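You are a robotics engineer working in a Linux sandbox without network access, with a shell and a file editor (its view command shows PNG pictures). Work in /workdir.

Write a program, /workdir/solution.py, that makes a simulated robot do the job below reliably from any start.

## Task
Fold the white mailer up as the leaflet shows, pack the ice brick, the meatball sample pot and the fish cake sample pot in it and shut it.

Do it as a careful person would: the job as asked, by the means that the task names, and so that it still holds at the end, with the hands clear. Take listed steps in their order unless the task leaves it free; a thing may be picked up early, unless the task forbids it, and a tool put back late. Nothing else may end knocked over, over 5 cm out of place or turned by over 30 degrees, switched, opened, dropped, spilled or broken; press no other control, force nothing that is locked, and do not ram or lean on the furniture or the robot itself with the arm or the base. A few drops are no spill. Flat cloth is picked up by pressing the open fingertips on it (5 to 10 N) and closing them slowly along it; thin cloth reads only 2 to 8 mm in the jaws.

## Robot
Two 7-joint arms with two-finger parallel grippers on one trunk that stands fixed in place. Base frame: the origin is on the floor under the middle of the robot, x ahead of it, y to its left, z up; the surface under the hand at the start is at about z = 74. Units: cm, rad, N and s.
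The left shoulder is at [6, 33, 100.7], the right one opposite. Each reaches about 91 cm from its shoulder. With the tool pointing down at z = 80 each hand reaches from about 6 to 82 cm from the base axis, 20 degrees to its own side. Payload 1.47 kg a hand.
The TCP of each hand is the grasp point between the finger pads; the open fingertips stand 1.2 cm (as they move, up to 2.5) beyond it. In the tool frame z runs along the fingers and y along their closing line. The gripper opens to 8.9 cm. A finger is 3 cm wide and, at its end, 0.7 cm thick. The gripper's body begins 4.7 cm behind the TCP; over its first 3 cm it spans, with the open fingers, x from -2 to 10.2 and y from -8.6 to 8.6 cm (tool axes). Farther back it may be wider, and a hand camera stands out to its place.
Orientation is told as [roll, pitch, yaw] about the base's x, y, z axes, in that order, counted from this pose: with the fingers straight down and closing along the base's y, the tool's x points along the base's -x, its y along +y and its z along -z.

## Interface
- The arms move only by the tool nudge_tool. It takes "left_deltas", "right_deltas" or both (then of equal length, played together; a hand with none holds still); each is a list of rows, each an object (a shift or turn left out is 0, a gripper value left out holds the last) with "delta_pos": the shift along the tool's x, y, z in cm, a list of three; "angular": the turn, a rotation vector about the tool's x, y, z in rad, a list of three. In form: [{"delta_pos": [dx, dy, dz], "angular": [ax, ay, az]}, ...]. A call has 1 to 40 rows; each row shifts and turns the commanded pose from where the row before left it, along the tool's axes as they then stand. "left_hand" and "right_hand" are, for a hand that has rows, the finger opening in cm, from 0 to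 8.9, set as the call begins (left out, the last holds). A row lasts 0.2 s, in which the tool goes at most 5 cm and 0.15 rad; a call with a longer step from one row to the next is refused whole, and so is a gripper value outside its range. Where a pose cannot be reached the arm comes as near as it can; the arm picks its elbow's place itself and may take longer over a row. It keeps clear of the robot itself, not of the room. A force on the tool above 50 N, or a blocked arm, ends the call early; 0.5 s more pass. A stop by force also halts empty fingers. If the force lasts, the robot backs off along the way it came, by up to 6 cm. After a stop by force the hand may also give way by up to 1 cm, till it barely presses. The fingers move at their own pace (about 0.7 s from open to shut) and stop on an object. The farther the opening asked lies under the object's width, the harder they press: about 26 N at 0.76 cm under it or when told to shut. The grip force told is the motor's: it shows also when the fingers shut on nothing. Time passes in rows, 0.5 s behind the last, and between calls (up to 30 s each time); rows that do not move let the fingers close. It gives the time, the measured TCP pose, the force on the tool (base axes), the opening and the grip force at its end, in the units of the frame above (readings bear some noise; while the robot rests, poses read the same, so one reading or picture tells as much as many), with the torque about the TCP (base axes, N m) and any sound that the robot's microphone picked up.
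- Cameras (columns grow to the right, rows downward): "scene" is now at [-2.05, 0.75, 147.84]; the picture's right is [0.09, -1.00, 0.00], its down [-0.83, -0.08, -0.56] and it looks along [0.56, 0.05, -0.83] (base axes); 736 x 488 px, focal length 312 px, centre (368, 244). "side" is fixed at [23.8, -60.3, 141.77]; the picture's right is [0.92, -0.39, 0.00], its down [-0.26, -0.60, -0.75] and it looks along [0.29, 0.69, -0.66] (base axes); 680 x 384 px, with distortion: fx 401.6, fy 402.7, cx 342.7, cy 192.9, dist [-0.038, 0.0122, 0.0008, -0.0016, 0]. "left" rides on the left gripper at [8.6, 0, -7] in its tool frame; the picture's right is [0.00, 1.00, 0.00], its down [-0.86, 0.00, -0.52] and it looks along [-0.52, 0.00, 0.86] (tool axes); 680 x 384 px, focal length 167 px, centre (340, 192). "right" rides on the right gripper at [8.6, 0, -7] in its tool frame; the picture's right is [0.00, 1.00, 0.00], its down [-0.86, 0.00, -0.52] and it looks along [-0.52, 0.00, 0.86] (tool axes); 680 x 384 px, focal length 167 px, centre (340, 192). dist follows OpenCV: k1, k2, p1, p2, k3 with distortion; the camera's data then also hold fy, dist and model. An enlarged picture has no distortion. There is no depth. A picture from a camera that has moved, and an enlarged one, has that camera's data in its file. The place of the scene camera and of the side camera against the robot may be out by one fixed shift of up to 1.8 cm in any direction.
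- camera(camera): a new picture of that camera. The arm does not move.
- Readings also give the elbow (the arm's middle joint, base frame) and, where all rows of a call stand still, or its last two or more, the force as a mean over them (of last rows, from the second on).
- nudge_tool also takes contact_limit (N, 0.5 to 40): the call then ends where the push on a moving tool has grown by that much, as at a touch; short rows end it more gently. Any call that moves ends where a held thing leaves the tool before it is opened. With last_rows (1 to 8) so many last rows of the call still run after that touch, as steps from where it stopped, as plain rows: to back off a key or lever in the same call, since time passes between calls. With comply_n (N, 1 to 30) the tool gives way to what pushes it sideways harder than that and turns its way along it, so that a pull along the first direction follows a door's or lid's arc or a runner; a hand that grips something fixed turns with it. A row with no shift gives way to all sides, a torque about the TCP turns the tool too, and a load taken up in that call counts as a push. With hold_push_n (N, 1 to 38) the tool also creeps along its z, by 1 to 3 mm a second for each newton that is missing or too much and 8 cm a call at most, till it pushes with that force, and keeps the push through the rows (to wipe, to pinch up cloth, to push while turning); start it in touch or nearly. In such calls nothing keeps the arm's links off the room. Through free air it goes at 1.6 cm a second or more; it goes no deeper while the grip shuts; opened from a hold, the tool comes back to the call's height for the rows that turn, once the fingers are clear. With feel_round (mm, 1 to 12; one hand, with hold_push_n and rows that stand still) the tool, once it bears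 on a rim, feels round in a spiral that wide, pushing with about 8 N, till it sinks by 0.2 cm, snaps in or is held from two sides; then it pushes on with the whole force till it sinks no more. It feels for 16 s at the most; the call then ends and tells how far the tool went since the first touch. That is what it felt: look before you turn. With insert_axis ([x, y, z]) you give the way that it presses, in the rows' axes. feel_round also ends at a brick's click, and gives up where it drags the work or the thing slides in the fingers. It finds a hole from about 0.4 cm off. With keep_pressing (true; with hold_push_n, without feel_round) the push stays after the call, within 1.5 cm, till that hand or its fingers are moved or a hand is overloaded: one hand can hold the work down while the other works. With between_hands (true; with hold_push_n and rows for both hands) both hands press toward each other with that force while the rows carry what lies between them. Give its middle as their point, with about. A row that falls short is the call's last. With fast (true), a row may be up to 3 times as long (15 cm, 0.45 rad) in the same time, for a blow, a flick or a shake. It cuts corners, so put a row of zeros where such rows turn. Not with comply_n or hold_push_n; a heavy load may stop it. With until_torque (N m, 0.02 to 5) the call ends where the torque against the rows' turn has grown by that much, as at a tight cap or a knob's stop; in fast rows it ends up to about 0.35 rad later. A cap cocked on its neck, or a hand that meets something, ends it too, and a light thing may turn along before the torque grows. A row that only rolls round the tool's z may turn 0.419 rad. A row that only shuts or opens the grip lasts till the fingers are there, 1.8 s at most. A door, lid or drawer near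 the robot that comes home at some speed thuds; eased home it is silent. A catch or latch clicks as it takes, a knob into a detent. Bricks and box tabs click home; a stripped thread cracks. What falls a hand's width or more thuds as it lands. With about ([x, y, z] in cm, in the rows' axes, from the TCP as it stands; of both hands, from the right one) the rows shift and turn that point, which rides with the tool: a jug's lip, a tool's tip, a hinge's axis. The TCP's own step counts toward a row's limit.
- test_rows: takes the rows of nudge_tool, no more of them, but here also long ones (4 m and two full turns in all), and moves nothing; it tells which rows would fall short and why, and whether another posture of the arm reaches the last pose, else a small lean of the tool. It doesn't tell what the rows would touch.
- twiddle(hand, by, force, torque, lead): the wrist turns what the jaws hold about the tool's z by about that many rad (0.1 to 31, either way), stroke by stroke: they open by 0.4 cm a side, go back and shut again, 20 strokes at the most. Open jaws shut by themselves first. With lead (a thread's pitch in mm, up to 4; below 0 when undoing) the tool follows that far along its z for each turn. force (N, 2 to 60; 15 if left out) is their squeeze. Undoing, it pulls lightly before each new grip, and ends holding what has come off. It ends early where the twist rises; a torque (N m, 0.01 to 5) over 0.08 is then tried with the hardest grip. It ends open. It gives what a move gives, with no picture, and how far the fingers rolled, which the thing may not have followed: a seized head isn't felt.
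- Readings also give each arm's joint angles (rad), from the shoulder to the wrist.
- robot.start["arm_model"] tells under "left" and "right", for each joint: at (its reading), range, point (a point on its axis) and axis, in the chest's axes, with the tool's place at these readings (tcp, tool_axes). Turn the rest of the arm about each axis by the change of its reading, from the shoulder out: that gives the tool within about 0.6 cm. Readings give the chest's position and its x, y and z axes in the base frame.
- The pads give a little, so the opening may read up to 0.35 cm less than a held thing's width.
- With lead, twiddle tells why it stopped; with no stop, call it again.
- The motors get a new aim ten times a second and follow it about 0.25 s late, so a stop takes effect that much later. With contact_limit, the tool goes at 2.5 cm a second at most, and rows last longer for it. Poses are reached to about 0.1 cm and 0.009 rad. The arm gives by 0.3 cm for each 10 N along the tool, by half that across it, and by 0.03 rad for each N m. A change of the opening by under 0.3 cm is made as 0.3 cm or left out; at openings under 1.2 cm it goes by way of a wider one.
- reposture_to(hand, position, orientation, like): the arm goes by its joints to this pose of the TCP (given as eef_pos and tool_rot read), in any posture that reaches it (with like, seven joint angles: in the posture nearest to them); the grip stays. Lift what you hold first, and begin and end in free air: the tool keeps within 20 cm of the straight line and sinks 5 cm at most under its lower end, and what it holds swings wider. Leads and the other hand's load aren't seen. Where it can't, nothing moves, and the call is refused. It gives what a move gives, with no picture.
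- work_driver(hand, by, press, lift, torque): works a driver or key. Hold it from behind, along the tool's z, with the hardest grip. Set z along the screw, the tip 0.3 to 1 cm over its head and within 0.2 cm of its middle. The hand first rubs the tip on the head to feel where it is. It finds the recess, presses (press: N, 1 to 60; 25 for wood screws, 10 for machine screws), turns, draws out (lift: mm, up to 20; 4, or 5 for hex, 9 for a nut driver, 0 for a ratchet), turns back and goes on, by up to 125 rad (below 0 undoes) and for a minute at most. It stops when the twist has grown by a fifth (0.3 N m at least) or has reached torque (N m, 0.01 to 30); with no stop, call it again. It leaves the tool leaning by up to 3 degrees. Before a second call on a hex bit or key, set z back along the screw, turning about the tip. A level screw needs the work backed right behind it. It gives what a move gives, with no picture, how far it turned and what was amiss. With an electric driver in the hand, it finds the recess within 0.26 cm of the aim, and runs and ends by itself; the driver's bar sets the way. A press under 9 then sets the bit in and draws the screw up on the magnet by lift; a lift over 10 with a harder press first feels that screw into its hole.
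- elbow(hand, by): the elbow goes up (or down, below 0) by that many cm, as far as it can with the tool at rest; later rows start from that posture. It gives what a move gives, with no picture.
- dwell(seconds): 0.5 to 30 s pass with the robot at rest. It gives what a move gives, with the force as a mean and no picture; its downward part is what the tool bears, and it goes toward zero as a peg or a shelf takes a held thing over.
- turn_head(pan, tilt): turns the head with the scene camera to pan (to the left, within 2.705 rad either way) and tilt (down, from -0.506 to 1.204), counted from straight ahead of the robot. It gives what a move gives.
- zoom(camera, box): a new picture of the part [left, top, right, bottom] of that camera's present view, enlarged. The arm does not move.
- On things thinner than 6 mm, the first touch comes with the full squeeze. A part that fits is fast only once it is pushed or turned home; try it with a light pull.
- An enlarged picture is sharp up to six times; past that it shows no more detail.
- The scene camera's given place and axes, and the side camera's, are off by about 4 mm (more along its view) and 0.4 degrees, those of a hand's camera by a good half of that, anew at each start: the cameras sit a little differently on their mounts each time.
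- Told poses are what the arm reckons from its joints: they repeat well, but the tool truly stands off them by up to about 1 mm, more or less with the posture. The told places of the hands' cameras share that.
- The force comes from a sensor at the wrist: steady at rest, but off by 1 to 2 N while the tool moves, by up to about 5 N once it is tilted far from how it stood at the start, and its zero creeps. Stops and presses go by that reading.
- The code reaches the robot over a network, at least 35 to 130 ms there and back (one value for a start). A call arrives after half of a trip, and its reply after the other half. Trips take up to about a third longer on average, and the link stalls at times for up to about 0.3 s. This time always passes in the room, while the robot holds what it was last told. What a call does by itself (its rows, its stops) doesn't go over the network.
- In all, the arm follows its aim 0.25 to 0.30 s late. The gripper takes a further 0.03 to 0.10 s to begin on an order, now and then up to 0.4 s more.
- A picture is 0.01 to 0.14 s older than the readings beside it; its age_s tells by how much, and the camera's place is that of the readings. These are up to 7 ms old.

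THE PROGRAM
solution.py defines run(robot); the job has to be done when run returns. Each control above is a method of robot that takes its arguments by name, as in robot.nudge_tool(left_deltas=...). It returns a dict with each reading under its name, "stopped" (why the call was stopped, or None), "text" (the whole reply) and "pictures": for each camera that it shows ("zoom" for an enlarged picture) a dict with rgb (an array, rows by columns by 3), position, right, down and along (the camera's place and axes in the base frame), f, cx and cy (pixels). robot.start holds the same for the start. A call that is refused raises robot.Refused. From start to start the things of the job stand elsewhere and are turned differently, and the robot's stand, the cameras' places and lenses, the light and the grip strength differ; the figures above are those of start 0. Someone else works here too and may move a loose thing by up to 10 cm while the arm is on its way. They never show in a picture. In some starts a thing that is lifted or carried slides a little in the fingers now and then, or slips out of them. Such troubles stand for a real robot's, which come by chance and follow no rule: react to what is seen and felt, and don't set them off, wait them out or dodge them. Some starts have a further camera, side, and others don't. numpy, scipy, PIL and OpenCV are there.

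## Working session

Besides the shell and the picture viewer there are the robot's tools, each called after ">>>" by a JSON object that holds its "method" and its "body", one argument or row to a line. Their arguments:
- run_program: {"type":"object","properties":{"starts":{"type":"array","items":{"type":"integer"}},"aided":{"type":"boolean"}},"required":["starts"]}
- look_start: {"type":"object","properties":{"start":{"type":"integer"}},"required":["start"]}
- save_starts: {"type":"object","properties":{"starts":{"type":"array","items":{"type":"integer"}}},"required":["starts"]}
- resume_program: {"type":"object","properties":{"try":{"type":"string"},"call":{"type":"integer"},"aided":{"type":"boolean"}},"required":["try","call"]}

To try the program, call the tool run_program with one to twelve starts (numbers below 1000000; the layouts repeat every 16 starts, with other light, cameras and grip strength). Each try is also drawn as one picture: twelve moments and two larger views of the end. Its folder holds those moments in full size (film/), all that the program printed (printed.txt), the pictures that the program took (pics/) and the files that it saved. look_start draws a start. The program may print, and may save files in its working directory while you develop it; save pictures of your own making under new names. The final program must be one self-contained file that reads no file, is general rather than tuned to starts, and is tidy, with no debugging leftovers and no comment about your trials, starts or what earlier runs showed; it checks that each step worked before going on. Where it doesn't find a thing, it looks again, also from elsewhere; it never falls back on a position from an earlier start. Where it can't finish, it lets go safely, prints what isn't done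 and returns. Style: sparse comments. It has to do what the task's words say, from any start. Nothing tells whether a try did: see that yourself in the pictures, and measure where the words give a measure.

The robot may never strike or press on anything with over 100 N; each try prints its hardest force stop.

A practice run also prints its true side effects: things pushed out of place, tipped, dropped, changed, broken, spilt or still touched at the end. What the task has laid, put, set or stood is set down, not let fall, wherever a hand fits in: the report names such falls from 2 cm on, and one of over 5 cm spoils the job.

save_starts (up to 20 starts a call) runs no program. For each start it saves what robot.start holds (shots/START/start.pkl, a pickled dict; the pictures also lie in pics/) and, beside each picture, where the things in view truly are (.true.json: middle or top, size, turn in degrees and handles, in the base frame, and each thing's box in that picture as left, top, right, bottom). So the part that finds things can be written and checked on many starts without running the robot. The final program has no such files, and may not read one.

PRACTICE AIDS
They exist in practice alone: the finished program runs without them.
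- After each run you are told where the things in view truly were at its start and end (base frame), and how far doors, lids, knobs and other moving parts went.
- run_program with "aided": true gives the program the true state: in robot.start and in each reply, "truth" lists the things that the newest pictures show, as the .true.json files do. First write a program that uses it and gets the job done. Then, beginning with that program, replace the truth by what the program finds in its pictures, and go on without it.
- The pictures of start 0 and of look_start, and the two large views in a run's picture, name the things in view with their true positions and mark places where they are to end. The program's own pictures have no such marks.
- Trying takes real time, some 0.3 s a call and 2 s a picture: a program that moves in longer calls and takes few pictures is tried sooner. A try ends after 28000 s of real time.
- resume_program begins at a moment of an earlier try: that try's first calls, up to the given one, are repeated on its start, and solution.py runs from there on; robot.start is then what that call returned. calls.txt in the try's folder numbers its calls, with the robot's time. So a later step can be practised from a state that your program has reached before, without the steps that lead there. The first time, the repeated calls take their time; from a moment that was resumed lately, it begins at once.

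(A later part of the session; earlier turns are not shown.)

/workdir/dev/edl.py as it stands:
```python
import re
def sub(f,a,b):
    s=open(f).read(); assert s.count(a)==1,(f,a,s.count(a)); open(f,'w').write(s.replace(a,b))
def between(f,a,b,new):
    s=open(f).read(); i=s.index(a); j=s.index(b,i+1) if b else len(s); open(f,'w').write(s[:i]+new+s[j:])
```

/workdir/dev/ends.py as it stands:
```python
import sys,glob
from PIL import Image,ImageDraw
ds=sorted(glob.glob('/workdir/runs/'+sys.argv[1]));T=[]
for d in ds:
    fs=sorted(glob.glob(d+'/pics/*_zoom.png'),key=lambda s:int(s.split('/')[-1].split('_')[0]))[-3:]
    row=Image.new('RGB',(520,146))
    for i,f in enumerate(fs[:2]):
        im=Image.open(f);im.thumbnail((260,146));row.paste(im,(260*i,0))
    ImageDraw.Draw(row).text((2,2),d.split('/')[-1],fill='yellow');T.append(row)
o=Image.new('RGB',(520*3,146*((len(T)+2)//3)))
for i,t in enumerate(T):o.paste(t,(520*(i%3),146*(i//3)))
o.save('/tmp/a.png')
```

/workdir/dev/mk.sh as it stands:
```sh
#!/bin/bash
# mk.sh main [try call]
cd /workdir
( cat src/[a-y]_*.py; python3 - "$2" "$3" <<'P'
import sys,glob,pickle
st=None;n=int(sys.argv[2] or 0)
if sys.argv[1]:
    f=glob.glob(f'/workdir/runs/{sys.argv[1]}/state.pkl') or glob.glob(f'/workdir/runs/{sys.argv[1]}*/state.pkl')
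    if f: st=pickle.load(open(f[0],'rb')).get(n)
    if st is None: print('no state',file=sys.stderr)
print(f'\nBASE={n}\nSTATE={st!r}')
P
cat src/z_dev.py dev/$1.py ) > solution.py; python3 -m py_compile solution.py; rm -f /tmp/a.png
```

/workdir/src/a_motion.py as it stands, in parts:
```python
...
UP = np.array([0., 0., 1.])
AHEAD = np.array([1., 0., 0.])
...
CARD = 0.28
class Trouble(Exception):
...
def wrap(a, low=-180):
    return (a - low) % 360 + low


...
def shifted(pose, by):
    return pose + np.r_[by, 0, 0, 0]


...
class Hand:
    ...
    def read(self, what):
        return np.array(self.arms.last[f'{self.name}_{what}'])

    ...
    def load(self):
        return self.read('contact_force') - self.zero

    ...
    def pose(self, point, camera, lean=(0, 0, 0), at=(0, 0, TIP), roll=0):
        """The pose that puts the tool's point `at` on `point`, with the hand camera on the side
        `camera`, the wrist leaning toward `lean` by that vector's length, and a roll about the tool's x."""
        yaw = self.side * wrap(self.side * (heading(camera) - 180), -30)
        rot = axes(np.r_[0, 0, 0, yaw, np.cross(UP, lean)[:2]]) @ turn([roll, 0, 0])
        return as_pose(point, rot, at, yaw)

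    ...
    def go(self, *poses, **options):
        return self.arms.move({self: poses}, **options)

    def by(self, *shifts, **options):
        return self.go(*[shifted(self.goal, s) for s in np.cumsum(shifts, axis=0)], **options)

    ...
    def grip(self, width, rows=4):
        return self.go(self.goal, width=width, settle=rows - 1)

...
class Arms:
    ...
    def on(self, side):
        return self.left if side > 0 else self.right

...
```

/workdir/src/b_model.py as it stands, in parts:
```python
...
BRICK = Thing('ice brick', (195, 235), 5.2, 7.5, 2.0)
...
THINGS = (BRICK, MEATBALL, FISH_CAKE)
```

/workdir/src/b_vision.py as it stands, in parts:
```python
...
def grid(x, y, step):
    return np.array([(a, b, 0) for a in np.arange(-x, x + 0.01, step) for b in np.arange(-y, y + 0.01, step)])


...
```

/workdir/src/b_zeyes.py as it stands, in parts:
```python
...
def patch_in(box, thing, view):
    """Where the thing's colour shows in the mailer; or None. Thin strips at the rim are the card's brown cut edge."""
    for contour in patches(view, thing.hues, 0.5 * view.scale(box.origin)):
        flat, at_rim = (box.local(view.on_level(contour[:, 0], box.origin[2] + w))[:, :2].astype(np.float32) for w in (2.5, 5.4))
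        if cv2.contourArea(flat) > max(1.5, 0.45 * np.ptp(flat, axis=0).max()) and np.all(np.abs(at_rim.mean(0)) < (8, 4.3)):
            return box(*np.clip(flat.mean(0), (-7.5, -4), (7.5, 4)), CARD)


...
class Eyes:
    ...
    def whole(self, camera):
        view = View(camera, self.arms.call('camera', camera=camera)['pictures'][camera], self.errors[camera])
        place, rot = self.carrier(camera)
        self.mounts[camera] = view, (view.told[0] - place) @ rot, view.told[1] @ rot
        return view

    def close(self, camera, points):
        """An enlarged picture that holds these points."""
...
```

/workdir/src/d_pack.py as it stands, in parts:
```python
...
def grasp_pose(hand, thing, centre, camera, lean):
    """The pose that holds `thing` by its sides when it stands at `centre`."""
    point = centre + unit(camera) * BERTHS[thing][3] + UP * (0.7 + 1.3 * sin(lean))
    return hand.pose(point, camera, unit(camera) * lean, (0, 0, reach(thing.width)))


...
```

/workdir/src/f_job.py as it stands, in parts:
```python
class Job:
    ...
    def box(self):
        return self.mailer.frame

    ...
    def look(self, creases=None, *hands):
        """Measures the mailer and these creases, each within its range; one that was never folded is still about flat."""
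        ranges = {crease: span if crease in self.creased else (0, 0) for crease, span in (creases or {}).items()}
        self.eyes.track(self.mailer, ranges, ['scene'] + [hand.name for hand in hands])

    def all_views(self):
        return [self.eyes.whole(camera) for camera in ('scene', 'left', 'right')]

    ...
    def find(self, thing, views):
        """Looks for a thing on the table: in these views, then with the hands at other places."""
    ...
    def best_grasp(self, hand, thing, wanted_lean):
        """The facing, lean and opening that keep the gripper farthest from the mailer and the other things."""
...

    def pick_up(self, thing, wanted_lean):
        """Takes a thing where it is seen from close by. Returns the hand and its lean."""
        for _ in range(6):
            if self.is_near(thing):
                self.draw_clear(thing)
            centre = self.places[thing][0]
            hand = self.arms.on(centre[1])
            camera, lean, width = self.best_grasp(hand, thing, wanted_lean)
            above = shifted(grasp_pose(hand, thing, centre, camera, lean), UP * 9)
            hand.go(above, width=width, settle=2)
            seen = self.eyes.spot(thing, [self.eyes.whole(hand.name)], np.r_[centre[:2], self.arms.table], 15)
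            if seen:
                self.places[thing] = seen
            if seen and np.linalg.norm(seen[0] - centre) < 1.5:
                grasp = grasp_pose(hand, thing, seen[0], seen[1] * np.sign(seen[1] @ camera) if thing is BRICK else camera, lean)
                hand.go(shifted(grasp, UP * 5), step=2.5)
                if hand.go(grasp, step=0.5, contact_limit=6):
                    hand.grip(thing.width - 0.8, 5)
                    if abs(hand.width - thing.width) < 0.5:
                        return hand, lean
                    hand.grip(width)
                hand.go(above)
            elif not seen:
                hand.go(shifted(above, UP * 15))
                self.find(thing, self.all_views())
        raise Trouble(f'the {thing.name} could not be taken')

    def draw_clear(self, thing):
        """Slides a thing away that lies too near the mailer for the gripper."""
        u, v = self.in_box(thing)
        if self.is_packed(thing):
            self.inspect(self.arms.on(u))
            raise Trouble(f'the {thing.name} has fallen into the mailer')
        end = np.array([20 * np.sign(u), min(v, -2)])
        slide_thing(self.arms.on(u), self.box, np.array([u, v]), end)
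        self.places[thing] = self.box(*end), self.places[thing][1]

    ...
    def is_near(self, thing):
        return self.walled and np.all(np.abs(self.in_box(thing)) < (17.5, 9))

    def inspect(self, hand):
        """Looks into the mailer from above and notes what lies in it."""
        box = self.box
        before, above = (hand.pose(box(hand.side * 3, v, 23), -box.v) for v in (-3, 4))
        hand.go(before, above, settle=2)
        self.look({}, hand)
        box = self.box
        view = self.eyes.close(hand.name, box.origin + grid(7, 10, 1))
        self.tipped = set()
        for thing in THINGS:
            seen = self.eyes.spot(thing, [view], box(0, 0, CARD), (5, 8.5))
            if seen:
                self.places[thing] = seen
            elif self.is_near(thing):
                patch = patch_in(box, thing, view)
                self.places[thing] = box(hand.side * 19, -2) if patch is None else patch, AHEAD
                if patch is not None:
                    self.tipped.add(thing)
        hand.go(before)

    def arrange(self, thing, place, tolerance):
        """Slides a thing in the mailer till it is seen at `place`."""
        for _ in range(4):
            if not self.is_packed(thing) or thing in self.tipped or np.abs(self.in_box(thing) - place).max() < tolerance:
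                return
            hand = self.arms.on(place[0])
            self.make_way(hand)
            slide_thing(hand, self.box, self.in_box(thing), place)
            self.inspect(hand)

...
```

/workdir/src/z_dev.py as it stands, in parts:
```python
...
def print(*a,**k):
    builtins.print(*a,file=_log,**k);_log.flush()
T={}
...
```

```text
truly, at the start (base frame, cm): white mailer middle [61.9, -8.2, 74.1], turned 18.0 degrees; ice brick middle [64.0, -40.8, 75.0], turned -60.0 degrees; white mailer inside top [61.7, -7.8, 74.3], turned 18.0 degrees; meatball sample pot middle [71.8, 21.1, 75.1], turned -156.0 degrees; fish cake sample pot middle [54.9, 36.0, 75.1], turned -102.0 degrees; white mailer tuck flap middle [54.8, 13.4, 74.1], turned to -0.0 degrees (shut 90.0, open 0.0); white mailer left lid wing middle [47.4, 3.4, 74.1], turned to 0.0 degrees (shut 90.0, open 0.0); white mailer left inner wall middle [44.9, -13.8, 74.1], turned to -0.0 degrees (shut 90.0, open 0.0); white mailer left wall top middle [47.6, -12.9, 74.1], turned to -0.0 degrees (shut 90.0, open 0.0); white mailer lid middle [57.1, 6.5, 74.1], turned to -0.0 degrees (shut 90.0, open 0.0); white mailer left outer wall middle [50.5, -12.0, 74.1], turned to -0.0 degrees (shut 90.0, open 0.0); white mailer left front ear middle [53.6, -19.0, 74.1], turned to -0.0 degrees (shut 90.0, open 0.0); white mailer left back ear middle [48.8, -4.4, 74.1], turned to 0.0 degrees (shut 90.0, open 0.0); white mailer back wall middle [59.4, -0.8, 74.1], turned to -0.0 degrees (shut 90.0, open 0.0); white mailer right lid wing middle [66.7, 9.7, 74.1], turned to 0.0 degrees (shut 90.0, open 0.0); white mailer front wall middle [64.3, -15.6, 74.1], turned to 0.0 degrees (shut 90.0, open 0.0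)
truly, at the end (base frame, cm): white mailer middle [53.2, 0.2, 74.1], turned 86.0 degrees; ice brick middle [52.5, -4.0, 75.3], turned -93.0 degrees; white mailer inside top [52.8, 0.3, 74.3], turned 86.0 degrees; meatball sample pot middle [50.8, 2.2, 75.4], turned -129.0 degrees; fish cake sample pot middle [54.9, 4.2, 75.4], turned -106.0 degrees; white mailer right wall top middle [53.8, 9.2, 79.5], turned to 90.5 degrees (shut 90.0, open 0.0); white mailer left wall top middle [52.6, -8.8, 79.5], turned to 89.3 degrees (shut 90.0, open 0.0); white mailer right back ear middle [51.0, 9.4, 76.6], turned to 89.4 degrees (shut 90.0, open 0.0); white mailer left back ear middle [49.8, -8.6, 76.6], turned to 89.4 degrees (shut 90.0, open 0.0); white mailer right outer wall middle [53.8, 9.6, 76.8], turned to 89.5 degrees (shut 90.0, open 0.0); white mailer left outer wall middle [52.6, -9.1, 76.8], turned to 89.5 degrees (shut 90.0, open 0.0); white mailer right inner wall middle [53.8, 8.9, 76.9], turned to 88.7 degrees (shut 90.0, open 0.0); white mailer left inner wall middle [52.6, -8.4, 76.9], turned to 89.9 degrees (shut 90.0, open 0.0); white mailer right lid wing middle [53.7, 8.4, 77.3], turned to 91.9 degrees (shut 90.0, open 0.0); white mailer left lid wing middle [52.6, -7.7, 77.3], turned to 96.7 degrees (shut 90.0, open 0.0); white mailer left front ear middle [55.6, -9.0, 76.7], turned to 89.4 degrees (shut 90.0, open 0.0)
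truly, parts that move: white mailer tuck flap turns from 90 (shut) to 0 (open) degrees: -0 at the start, -0.2 to 127.9 on the way, 88.3 at the end; white mailer left lid wing turns from 90 (shut) to 0 (open) degrees: 0 at the start, -0.2 to 162.7 on the way, 96.7 at the end; white mailer left inner wall turns from 90 (shut) to 0 (open) degrees: -0 at the start, -0 to 108.2 on the way, 89.9 at the end; white mailer left wall top turns from 90 (shut) to 0 (open) degrees: -0 at the start, -0 to 99 on the way, 89.3 at the end; white mailer lid turns from 90 (shut) to 0 (open) degrees: -0 at the start, -0.7 to 91.2 on the way, 91.2 at the end; white mailer left outer wall turns from 90 (shut) to 0 (open) degrees: -0 at the start, -0 to 90.5 on the way, 89.5 at the end; white mailer left front ear turns from 90 (shut) to 0 (open) degrees: -0 at the start, -0 to 153.1 on the way, 89.4 at the end; white mailer left back ear turns from 90 (shut) to 0 (open) degrees: 0 at the start, -22.6 to 158.8 on the way, 89.4 at the end
The mailer is folded, packed and shut.

start 3029: the program ran to its end; ended at 861 s after 490 calls; force stops 0; side effects: none; picture: runs/090_start3029/film.png
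truly, at the start (base frame, cm): white mailer middle [43.1, 8.5, 74.1], turned -108.0 degrees; ice brick middle [53.6, -20.0, 75.0], turned -176.0 degrees; white mailer inside top [43.5, 8.4, 74.3], turned -108.0 degrees; meatball sample pot middle [46.5, 38.8, 75.1], turned 41.0 degrees; fish cake sample pot middle [62.6, 31.3, 75.1], turned -63.0 degrees; white mailer right back ear middle [47.0, -4.5, 74.1], turned to 0.0 degrees (shut 90.0, open 0.0); white mailer right wall top middle [38.6, -5.7, 74.1], turned to -0.0 degrees (shut 90.0, open 0.0); white mailer right inner wall middle [37.7, -8.5, 74.1], turned to 0.0 degrees (shut 90.0, open 0.0); white mailer right outer wall middle [39.5, -2.9, 74.1], turned to -0.0 degrees (shut 90.0, open 0.0); white mailer right lid wing middle [54.8, -5.8, 74.1], turned to 0.0 degrees (shut 90.0, open 0.0); white mailer right front ear middle [32.4, 0.2, 74.1], turned to -0.0 degrees (shut 90.0, open 0.0); white mailer back wall middle [50.6, 6.2, 74.1], turned to -0.0 degrees (shut 90.0, open 0.0); white mailer lid middle [57.8, 3.8, 74.1], turned to -0.0 degrees (shut 90.0, open 0.0); white mailer left inner wall middle [48.6, 25.6, 74.1], turned to -0.0 degrees (shut 90.0, open 0.0); white mailer left wall top middle [47.7, 22.8, 74.1], turned to -0.0 degrees (shut 90.0, open 0.0); white mailer tuck flap middle [64.8, 1.6, 74.1], turned to -0.0 degrees (shut 90.0, open 0.0)
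truly, at the end (base frame, cm): white mailer middle [46.9, 0.4, 74.1], turned 88.0 degrees; ice brick middle [46.3, -3.7, 75.3], turned -92.0 degrees; white mailer inside top [46.5, 0.4, 74.3], turned 88.0 degrees; meatball sample pot middle [44.6, 2.4, 75.4], turned 41.0 degrees; fish cake sample pot middle [48.6, 4.6, 75.4], turned -65.0 degrees; white mailer right wall top middle [47.2, 9.5, 79.5], turned to 88.4 degrees (shut 90.0, open 0.0); white mailer left wall top middle [46.6, -8.6, 79.5], turned to 90.4 degrees (shut 90.0, open 0.0); white mailer right back ear middle [44.3, 9.5, 76.6], turned to 89.4 degrees (shut 90.0, open 0.0); white mailer right outer wall middle [47.2, 9.8, 76.8], turned to 89.5 degrees (shut 90.0, open 0.0); white mailer right inner wall middle [47.2, 9.1, 76.9], turned to 90.8 degrees (shut 90.0, open 0.0); white mailer left back ear middle [43.7, -8.5, 76.6], turned to 89.4 degrees (shut 90.0, open 0.0); white mailer right lid wing middle [47.1, 8.6, 77.3], turned to 91.3 degrees (shut 90.0, open 0.0); white mailer left outer wall middle [46.6, -8.9, 76.8], turned to 89.5 degrees (shut 90.0, open 0.0); white mailer left inner wall middle [46.6, -8.2, 76.9], turned to 88.8 degrees (shut 90.0, open 0.0); white mailer left lid wing middle [46.6, -7.7, 77.3], turned to 92.4 degrees (shut 90.0, open 0.0); white mailer right front ear middle [50.2, 9.3, 76.7], turned to 89.4 degrees (shut 90.0, open 0.0)
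truly, parts that move: white mailer right back ear turns from 90 (shut) to 0 (open) degrees: 0 at the start, -25.7 to 157.1 on the way, 89.4 at the end; white mailer right wall top turns from 90 (shut) to 0 (open) degrees: -0 at the start, -0 to 99.3 on the way, 88.4 at the end; white mailer right inner wall turns from 90 (shut) to 0 (open) degrees: 0 at the start, 0 to 109.7 on the way, 90.8 at the end; white mailer right outer wall turns from 90 (shut) to 0 (open) degrees: -0 at the start, -0 to 90.5 on the way, 89.5 at the end; white mailer right lid wing turns from 90 (shut) to 0 (open) degrees: 0 at the start, 0 to 156.8 on the way, 91.3 at the end; white mailer right front ear turns from 90 (shut) to 0 (open) degrees: -0 at the start, -0 to 154.4 on the way, 89.4 at the end; white mailer back wall turns from 90 (shut) to 0 (open) degrees: -0 at the start, -0 to 147 on the way, 91.4 at the end; white mailer lid turns from 90 (shut) to 0 (open) degrees: -0 at the start, -0.3 to 91.2 on the way, 91.2 at the end
The mailer is folded, packed and shut.

start 3030: the program ran to its end; ended at 813 s after 549 calls; force stops 0; side effects: none; picture: runs/090_start3030/film.png
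truly, at the start (base frame, cm): white mailer middle [51.9, 0.0, 74.1], turned 31.0 degrees; ice brick middle [56.1, -29.4, 75.0], turned -104.0 degrees; white mailer inside top [51.7, 0.3, 74.3], turned 31.0 degrees; meatball sample pot middle [57.2, 32.9, 75.1], turned 94.0 degrees; fish cake sample pot middle [60.9, 25.2, 75.1], turned 167.0 degrees; white mailer tuck flap middle [40.1, 19.4, 74.1], turned to -0.0 degrees (shut 90.0, open 0.0); white mailer lid middle [43.9, 13.2, 74.1], turned to -0.0 degrees (shut 90.0, open 0.0); white mailer right lid wing middle [52.5, 18.5, 74.1], turned to 0.0 degrees (shut 90.0, open 0.0); white mailer left front ear middle [46.3, -12.4, 74.1], turned to -0.0 degrees (shut 90.0, open 0.0); white mailer left lid wing middle [35.2, 7.9, 74.1], turned to 0.0 degrees (shut 90.0, open 0.0); white mailer left wall top middle [39.1, -7.8, 74.1], turned to -0.0 degrees (shut 90.0, open 0.0); white mailer left inner wall middle [36.7, -9.4, 74.1], turned to -0.0 degrees (shut 90.0, open 0.0); white mailer left outer wall middle [41.7, -6.3, 74.1], turned to -0.0 degrees (shut 90.0, open 0.0); white mailer back wall middle [47.8, 6.6, 74.1], turned to -0.0 degrees (shut 90.0, open 0.0); white mailer right back ear middle [57.5, 12.4, 74.1], turned to 0.0 degrees (shut 90.0, open 0.0); white mailer front wall middle [56.0, -6.7, 74.1], turned to 0.0 degrees (shut 90.0, open 0.0)
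truly, at the end (base frame, cm): white mailer middle [46.3, -0.4, 74.1], turned 90.0 degrees; ice brick middle [45.8, -4.4, 75.3], turned -89.0 degrees; white mailer inside top [45.9, -0.4, 74.3], turned 90.0 degrees; meatball sample pot middle [63.9, 40.0, 75.1], turned 124.0 degrees; fish cake sample pot middle [53.0, 44.1, 75.1], turned 169.0 degrees; white mailer left lid wing middle [41.1, -10.4, 84.5], turned to 0.4 degrees (shut 90.0, open 0.0); white mailer right lid wing middle [41.1, 9.8, 84.5], turned to 0.2 degrees (shut 90.0, open 0.0); white mailer left wall top middle [46.2, -9.4, 79.5], turned to 90.0 degrees (shut 90.0, open 0.0); white mailer right wall top middle [46.3, 8.7, 79.5], turned to 90.1 degrees (shut 90.0, open 0.0); white mailer tuck flap middle [41.1, -0.3, 91.7], turned to 0.1 degrees (shut 90.0, open 0.0); white mailer left back ear middle [43.3, -9.4, 76.7], turned to 89.4 degrees (shut 90.0, open 0.0); white mailer left outer wall middle [46.2, -9.7, 76.8], turned to 89.5 degrees (shut 90.0, open 0.0); white mailer left inner wall middle [46.2, -9.0, 76.9], turned to 89.2 degrees (shut 90.0, open 0.0); white mailer right back ear middle [43.4, 8.7, 76.7], turned to 89.4 degrees (shut 90.0, open 0.0); white mailer right outer wall middle [46.3, 9.0, 76.8], turned to 89.5 degrees (shut 90.0, open 0.0); white mailer left front ear middle [49.1, -9.4, 76.6], turned to 89.4 degrees (shut 90.0, open 0.0)
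truly, parts that move: white mailer tuck flap turns from 90 (shut) to 0 (open) degrees: -0 at the start, -0 to 2.6 on the way, 0.1 at the end; white mailer lid turns from 90 (shut) to 0 (open) degrees: -0 at the start, -0.1 to 7.7 on the way, 0.8 at the end; white mailer right lid wing turns from 90 (shut) to 0 (open) degrees: 0 at the start, 0 to 0.2 on the way, 0.2 at the end; white mailer left front ear turns from 90 (shut) to 0 (open) degrees: -0 at the start, -0 to 158.3 on the way, 89.4 at the end; white mailer left lid wing turns from 90 (shut) to 0 (open) degrees: 0 at the start, 0 to 0.6 on the way, 0.4 at the end; white mailer left wall top turns from 90 (shut) to 0 (open) degrees: -0 at the start, -0 to 99.1 on the way, 90 at the end; white mailer left inner wall turns from 90 (shut) to 0 (open) degrees: -0 at the start, -0 to 108.5 on the way, 89.2 at the end; white mailer left outer wall turns from 90 (shut) to 0 (open) degrees: -0 at the start, -0 to 90.5 on the way, 89.5 at the end
Trying to pack the meatball sample pot: the meatball sample pot could not be taken.
Trying to pack the meatball sample pot: the meatball sample pot could not be taken.
Trying to pack the meatball sample pot: the meatball sample pot could not be taken.
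Trying to pack the meatball sample pot: the meatball sample pot could not be taken.
Not done: pack the meatball sample pot, pack the fish cake sample pot, fold the lid's flaps, shut the lid.

start 3031: the program ran to its end; ended at 908 s after 511 calls; force stops 0; side effects: none; picture: runs/090_start3031/film.png
truly, at the start (base frame, cm): white mailer middle [55.6, 3.2, 74.1], turned -132.0 degrees; ice brick middle [56.5, -18.6, 75.0], turned 49.0 degrees; white mailer inside top [55.9, 2.9, 74.3], turned -132.0 degrees; meatball sample pot middle [38.1, 22.9, 75.1], turned -151.0 degrees; fish cake sample pot middle [46.5, 21.5, 75.1], turned -110.0 degrees; white mailer right inner wall middle [43.6, -10.1, 74.1], turned to 0.0 degrees (shut 90.0, open 0.0); white mailer right wall top middle [45.5, -7.9, 74.1], turned to -0.0 degrees (shut 90.0, open 0.0); white mailer right outer wall middle [47.6, -5.7, 74.1], turned to -0.0 degrees (shut 90.0, open 0.0); white mailer right back ear middle [53.8, -10.3, 74.1], turned to 0.0 degrees (shut 90.0, open 0.0); white mailer left front ear middle [57.4, 16.7, 74.1], turned to -0.0 degrees (shut 90.0, open 0.0); white mailer front wall middle [49.8, 8.4, 74.1], turned to 0.0 degrees (shut 90.0, open 0.0); white mailer right front ear middle [42.4, 0.0, 74.1], turned to -0.0 degrees (shut 90.0, open 0.0); white mailer right lid wing middle [60.3, -14.7, 74.1], turned to 0.0 degrees (shut 90.0, open 0.0); white mailer left outer wall middle [63.6, 12.1, 74.1], turned to -0.0 degrees (shut 90.0, open 0.0); white mailer left wall top middle [65.6, 14.3, 74.1], turned to -0.0 degrees (shut 90.0, open 0.0); white mailer back wall middle [61.4, -2.0, 74.1], turned to -0.0 degrees (shut 90.0, open 0.0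)
truly, at the end (base frame, cm): white mailer middle [46.4, 0.3, 74.1], turned 86.0 degrees; ice brick middle [45.6, -3.7, 75.3], turned 85.0 degrees; white mailer inside top [46.0, 0.4, 74.3], turned 86.0 degrees; meatball sample pot middle [44.0, 2.4, 75.4], turned -110.0 degrees; fish cake sample pot middle [48.1, 4.5, 75.4], turned -118.0 degrees; white mailer right wall top middle [47.1, 9.3, 79.5], turned to 88.8 degrees (shut 90.0, open 0.0); white mailer left wall top middle [45.7, -8.7, 79.5], turned to 89.8 degrees (shut 90.0, open 0.0); white mailer right back ear middle [44.2, 9.5, 76.6], turned to 89.4 degrees (shut 90.0, open 0.0); white mailer right outer wall middle [47.1, 9.7, 76.8], turned to 89.5 degrees (shut 90.0, open 0.0); white mailer left outer wall middle [45.7, -9.0, 76.8], turned to 89.5 degrees (shut 90.0, open 0.0); white mailer left back ear middle [42.9, -8.4, 76.6], turned to 89.4 degrees (shut 90.0, open 0.0); white mailer right inner wall middle [47.0, 9.0, 76.9], turned to 90.4 degrees (shut 90.0, open 0.0); white mailer right lid wing middle [47.0, 8.5, 77.3], turned to 89.8 degrees (shut 90.0, open 0.0); white mailer left inner wall middle [45.7, -8.3, 76.9], turned to 89.5 degrees (shut 90.0, open 0.0); white mailer left lid wing middle [45.7, -7.6, 77.3], turned to 95.9 degrees (shut 90.0, open 0.0); white mailer left front ear middle [48.7, -8.9, 76.7], turned to 89.4 degrees (shut 90.0, open 0.0)
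truly, parts that move: white mailer right inner wall turns from 90 (shut) to 0 (open) degrees: 0 at the start, 0 to 109 on the way, 90.4 at the end; white mailer right wall top turns from 90 (shut) to 0 (open) degrees: -0 at the start, -0 to 99.3 on the way, 88.8 at the end; white mailer right outer wall turns from 90 (shut) to 0 (open) degrees: -0 at the start, -0 to 90.5 on the way, 89.5 at the end; white mailer right back ear turns from 90 (shut) to 0 (open) degrees: 0 at the start, -20.8 to 157.9 on the way, 89.4 at the end; white mailer left front ear turns from 90 (shut) to 0 (open) degrees: -0 at the start, -0.1 to 153.7 on the way, 89.4 at the end; white mailer front wall turns from 90 (shut) to 0 (open) degrees: 0 at the start, 0 to 129 on the way, 89 at the end; white mailer right front ear turns from 90 (shut) to 0 (open) degrees: -0 at the start, -0 to 155.4 on the way, 89.4 at the end; white mailer right lid wing turns from 90 (shut) to 0 (open) degrees: 0 at the start, 0 to 154.1 on the way, 89.8 at the end
The mailer is folded, packed and shut.
```

```bash
cd /workdir; d=runs/090_start3030; sed -n '400,450p' $d/calls.txt | awk '{printf "%s %s %s; ",$1,$2,$4}'; echo; ls $d/pics/*.png | xargs -n1 basename | sort -n | tail -75 | tr '\n' ' '; python3 - <<'EOF'
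from PIL import Image,ImageDraw
import json,glob
d='/workdir/runs/090_start3030/pics/'
fs=sorted(glob.glob(d+'*_left.png'),key=lambda s:int(s.split('/')[-1].split('_')[0]))
print([f.split('/')[-1] for f in fs])
sel=fs[-30:][:9]
o=Image.new('RGB',(680*3,384*3))
for i,f in enumerate(sel):
    o.paste(Image.open(f),(680*(i%3),384*(i//3)));ImageDraw.Draw(o).text((680*(i%3)+3,384*(i//3)+3),f.split('/')[-1],fill='yellow')
    j=json.load(open(f.replace('.png','.json')));print(f[-14:],j['position'],j['along'])
o.save('/tmp/a.png')
EOF
```

```text
400 687.6 camera; 401 687.7 camera; 402 689.7 nudge_tool; 403 689.8 camera; 404 691.5 nudge_tool; 405 691.6 camera; 406 691.8 camera; 407 691.9 camera; 408 693.9 nudge_tool; 409 694.0 camera; 410 695.5 nudge_tool; 411 695.6 camera; 412 695.8 camera; 413 695.9 camera; 414 697.6 nudge_tool; 415 698.4 nudge_tool; 416 701.2 reposture_to; 417 703.0 reposture_to; 418 705.8 nudge_tool; 419 705.9 zoom; 420 706.1 zoom; 421 706.2 zoom; 422 709.5 nudge_tool; 423 709.7 camera; 424 711.1 nudge_tool; 425 711.3 camera; 426 711.4 camera; 427 711.6 camera; 428 713.5 nudge_tool; 429 713.7 camera; 430 715.1 nudge_tool; 431 715.3 camera; 432 715.4 camera; 433 715.5 camera; 434 717.5 nudge_tool; 435 717.6 camera; 436 719.5 nudge_tool; 437 719.6 camera; 438 719.8 camera; 439 719.9 camera; 440 721.9 nudge_tool; 441 722.0 camera; 442 723.6 nudge_tool; 443 723.8 camera; 444 723.9 camera; 445 724.0 camera; 446 726.0 nudge_tool; 447 726.1 camera; 448 727.7 nudge_tool; 449 727.9 camera; 450 728.0 camera; 
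477_right.png 479_left.png 481_scene.png 482_left.png 483_right.png 485_left.png 487_scene.png 488_left.png 489_right.png 491_left.png 493_scene.png 494_left.png 495_right.png 497_left.png 499_scene.png 500_left.png 501_right.png 503_left.png 505_scene.png 506_left.png 507_right.png 513_zoom.png 514_zoom.png 515_zoom.png 517_left.png 519_scene.png 520_left.png 521_right.png 523_left.png 525_scene.png 526_left.png 527_right.png 529_left.png 531_scene.png 532_left.png 533_right.png 535_left.png 537_scene.png 538_left.png 539_right.png 541_left.png 543_scene.png 544_left.png 545_right.png 547_left.png 549_scene.png 550_left.png 551_right.png 557_zoom.png 558_zoom.png 559_zoom.png 561_left.png 563_scene.png 564_left.png 565_right.png 567_left.png 569_scene.png 570_left.png 571_right.png 573_left.png 575_scene.png 576_left.png 577_right.png 579_left.png 581_scene.png 582_left.png 583_right.png 585_left.png 587_scene.png 588_left.png 589_right.png 591_left.png 593_scene.png 594_left.png 595_right.png ['000_left.png', '005_left.png', '027_left.png', '042_left.png', '429_left.png', '432_left.png', '435_left.png', '438_left.png', '441_left.png', '444_left.png', '447_left.png', '450_left.png', '453_left.png', '456_left.png', '459_left.png', '462_left.png', '473_left.png', '476_left.png', '479_left.png', '482_left.png', '485_left.png', '488_left.png', '491_left.png', '494_left.png', '497_left.png', '500_left.png', '503_left.png', '506_left.png', '517_left.png', '520_left.png', '523_left.png', '526_left.png', '529_left.png', '532_left.png', '535_left.png', '538_left.png', '541_left.png', '544_left.png', '547_left.png', '550_left.png', '561_left.png', '564_left.png', '567_left.png', '570_left.png', '573_left.png', '576_left.png', '579_left.png', '582_left.png', '585_left.png', '588_left.png',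 '591_left.png', '594_left.png']
s/491_left.png [73.43, 34.24, 89.69] [-0.6931, 0.3998, -0.5998]
s/494_left.png [73.51, 34.23, 104.73] [-0.6924, 0.3999, -0.6006]
s/497_left.png [73.54, 34.29, 89.68] [-0.6932, 0.3997, -0.5998]
s/500_left.png [73.51, 34.29, 104.73] [-0.6924, 0.3998, -0.6006]
s/503_left.png [73.46, 34.2, 89.68] [-0.6933, 0.3996, -0.5998]
s/506_left.png [73.48, 34.2, 104.78] [-0.6916, 0.3999, -0.6015]
s/517_left.png [73.42, 34.3, 89.62] [-0.6944, 0.4023, -0.5966]
s/520_left.png [73.44, 34.27, 104.82] [-0.6908, 0.4014, -0.6015]
s/523_left.png [73.44, 34.25, 89.68] [-0.6917, 0.4012, -0.6005]
```

View /tmp/a.png

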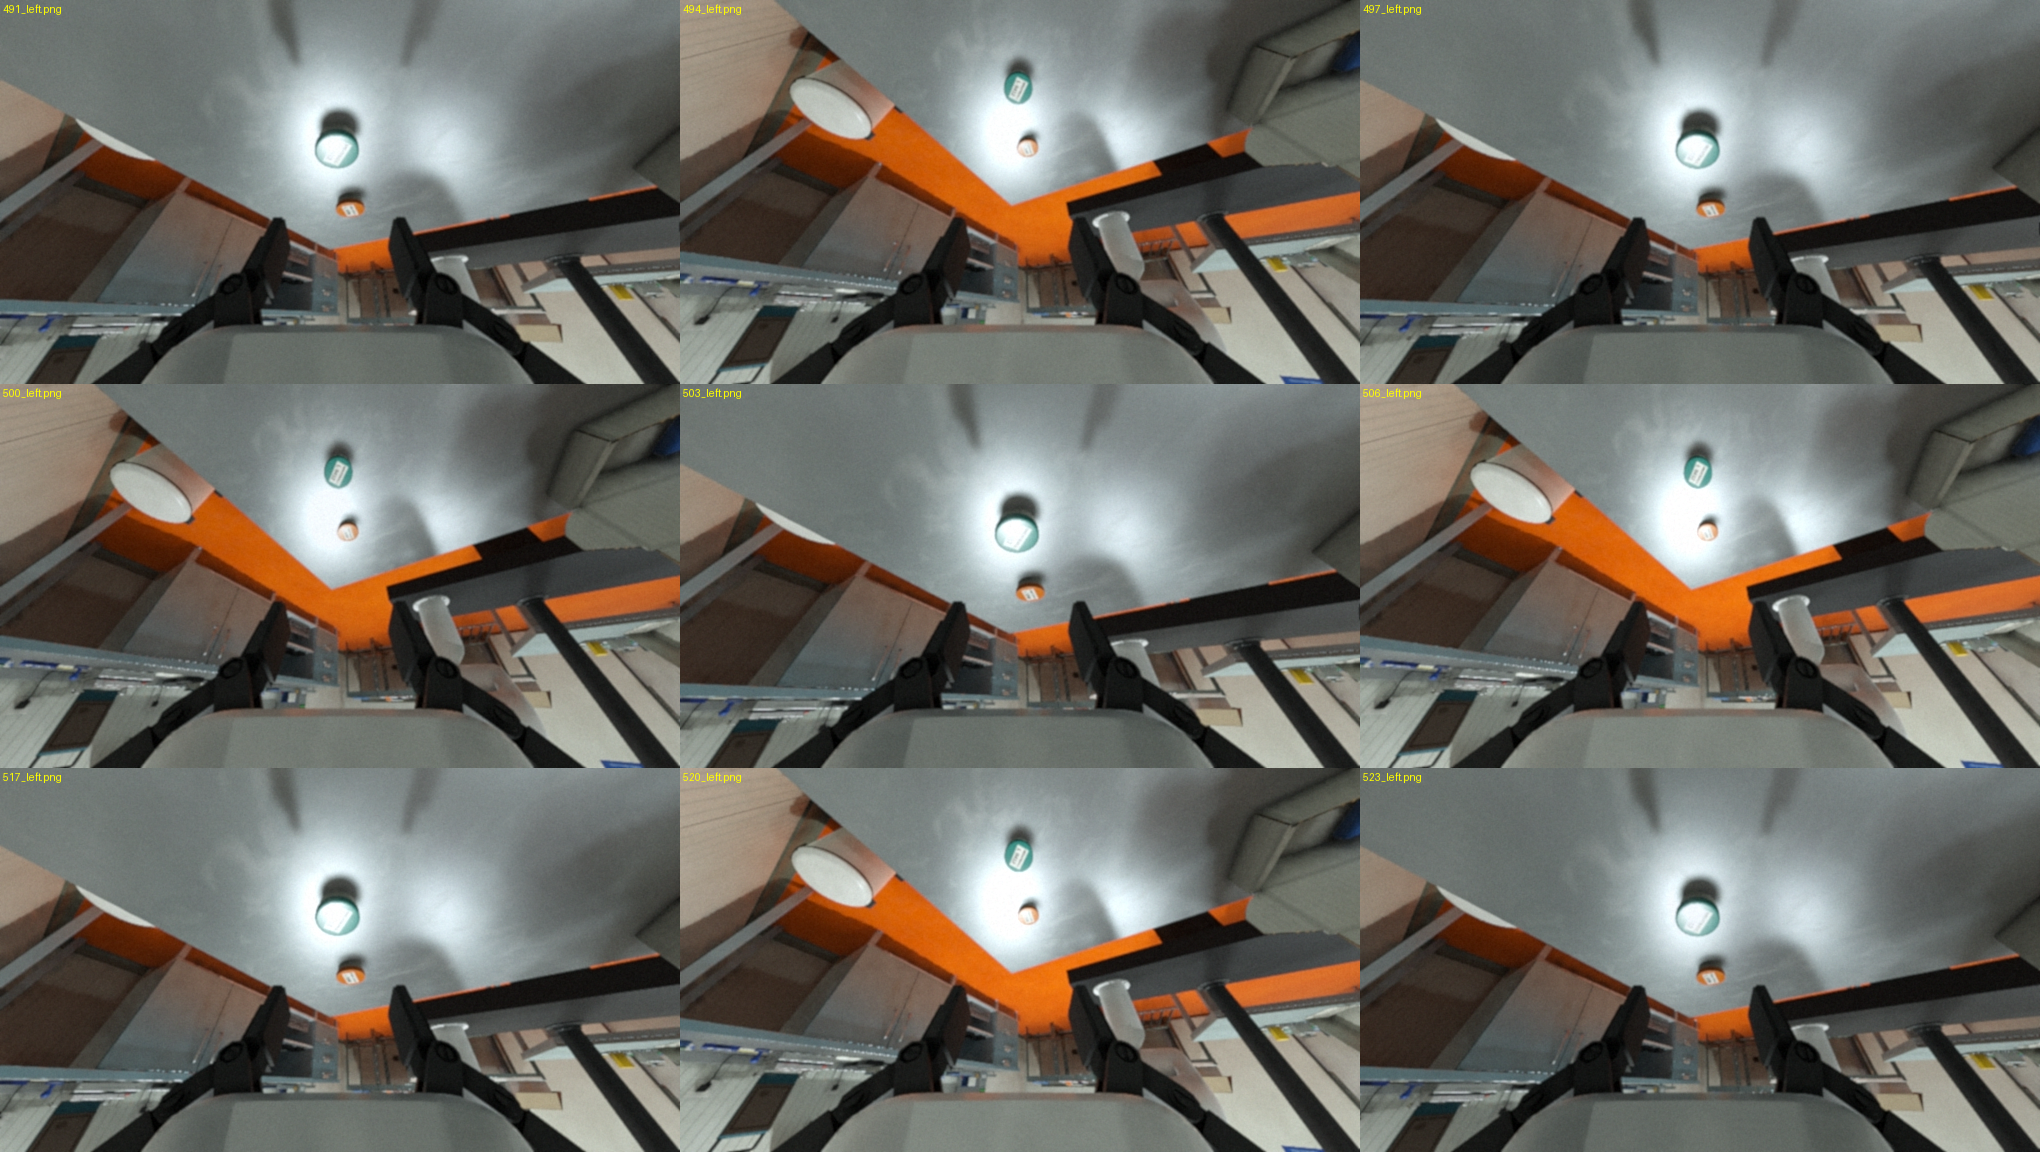

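```bash
cd /workdir && cat > /tmp/e1.py <<'EOF'
exec(open('/workdir/dev/edl.py').read())
f='src/f_job.py'
between(f,"    def pick_up(self","    def draw_clear(",'''    def sight(self, hand, thing):
        """Looks at a thing from where the hand is; as glare may hide it there, then from higher up and from elsewhere."""
        near = np.r_[self.places[thing][0][:2], self.arms.table]
        for rise in (0, 15):
            hand.by(UP * rise, settle=1)
            seen = self.eyes.spot(thing, [self.eyes.whole(hand.name)], near, 15)
            if seen:
                self.places[thing] = seen
                return
        self.find(thing, self.all_views())

    def pick_up(self, thing, wanted_lean):
        """Takes a thing where it is seen from close by. Returns the hand and its lean."""
        for _ in range(6):
            if self.is_near(thing):
                self.draw_clear(thing)
            expected = self.places[thing][0]
            hand = self.arms.on(expected[1])
            camera, lean, width = self.best_grasp(hand, thing, wanted_lean)
            above = shifted(grasp_pose(hand, thing, expected, camera, lean), UP * 9)
            hand.go(above, width=width)
            self.sight(hand, thing)
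            centre, axis = self.places[thing]
            if np.linalg.norm(centre - expected) < 1.5:
                grasp = grasp_pose(hand, thing, centre, axis * np.sign(axis @ camera) if thing is BRICK else camera, lean)
                hand.go(above, shifted(grasp, UP * 5), step=2.5)
                if hand.go(grasp, step=0.5, contact_limit=6):
                    hand.grip(thing.width - 0.8, 5)
                    if abs(hand.width - thing.width) < 0.5:
                        return hand, lean
                    hand.grip(width)
                hand.go(above)
        raise Trouble(f'the {thing.name} could not be taken')

''')
between(f,"    def inspect(self","    def arrange(",'''    def inspect(self, hand):
        """Looks into the mailer from above, and from aside if a thing is missed, and notes what lies in it."""
        def view():
            return self.eyes.close(hand.name, self.box.origin + grid(7, 10, 1))

        def spot(thing):
            return self.eyes.spot(thing, views, self.box(0, 0, CARD), (5, 8.5))

        before, above, aside = (hand.pose(self.box(hand.side * u, v, 23), -self.box.v) for u, v in ((3, -3), (3, 4), (11, -3)))
        hand.go(before, above, settle=2)
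        self.look({}, hand)
        views = [view()]
        hand.go(before)
        if any(self.is_near(thing) and not spot(thing) for thing in THINGS):
            hand.go(aside, settle=2)
            views.append(view())
        self.tipped = set()
        for thing in THINGS:
            seen = spot(thing)
            if seen:
                self.places[thing] = seen
            elif self.is_near(thing):
                patch = patch_in(self.box, thing, views[0])
                self.places[thing] = self.box(hand.side * 19, -2) if patch is None else patch, AHEAD
                if patch is not None:
                    self.tipped.add(thing)

''')
EOF
python3 /tmp/e1.py && cat > dev/glare.py <<'EOF'
VERBOSE=False;CHEAT=False;STOP=None
_sp=Eyes.spot
def _g(self,thing,views,near,span):
    if span==(5,8.5):
        if len(views)==1: return None
        views=views[1:]
    elif span==15 and BLIND(): return None
    return _sp(self,thing,views,near,span)
def BLIND(): return abs(T['ice brick']['centre'][0]-56.1)>.3 and not FIRST[0]
FIRST=[None]
_sv=Job.survey
def _s2(self):
    _sv(self);FIRST[0]=abs(wrap(T['white mailer']['yaw']-31))<3
Job.survey=_s2
Eyes.spot=_g
EOF
sed -i "s/^def BLIND.*/def BLIND(): return not FIRST[0]/" dev/glare.py; dev/mk.sh glare; python3 dev/ends.py '090*'
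```

```text
(no output)
```

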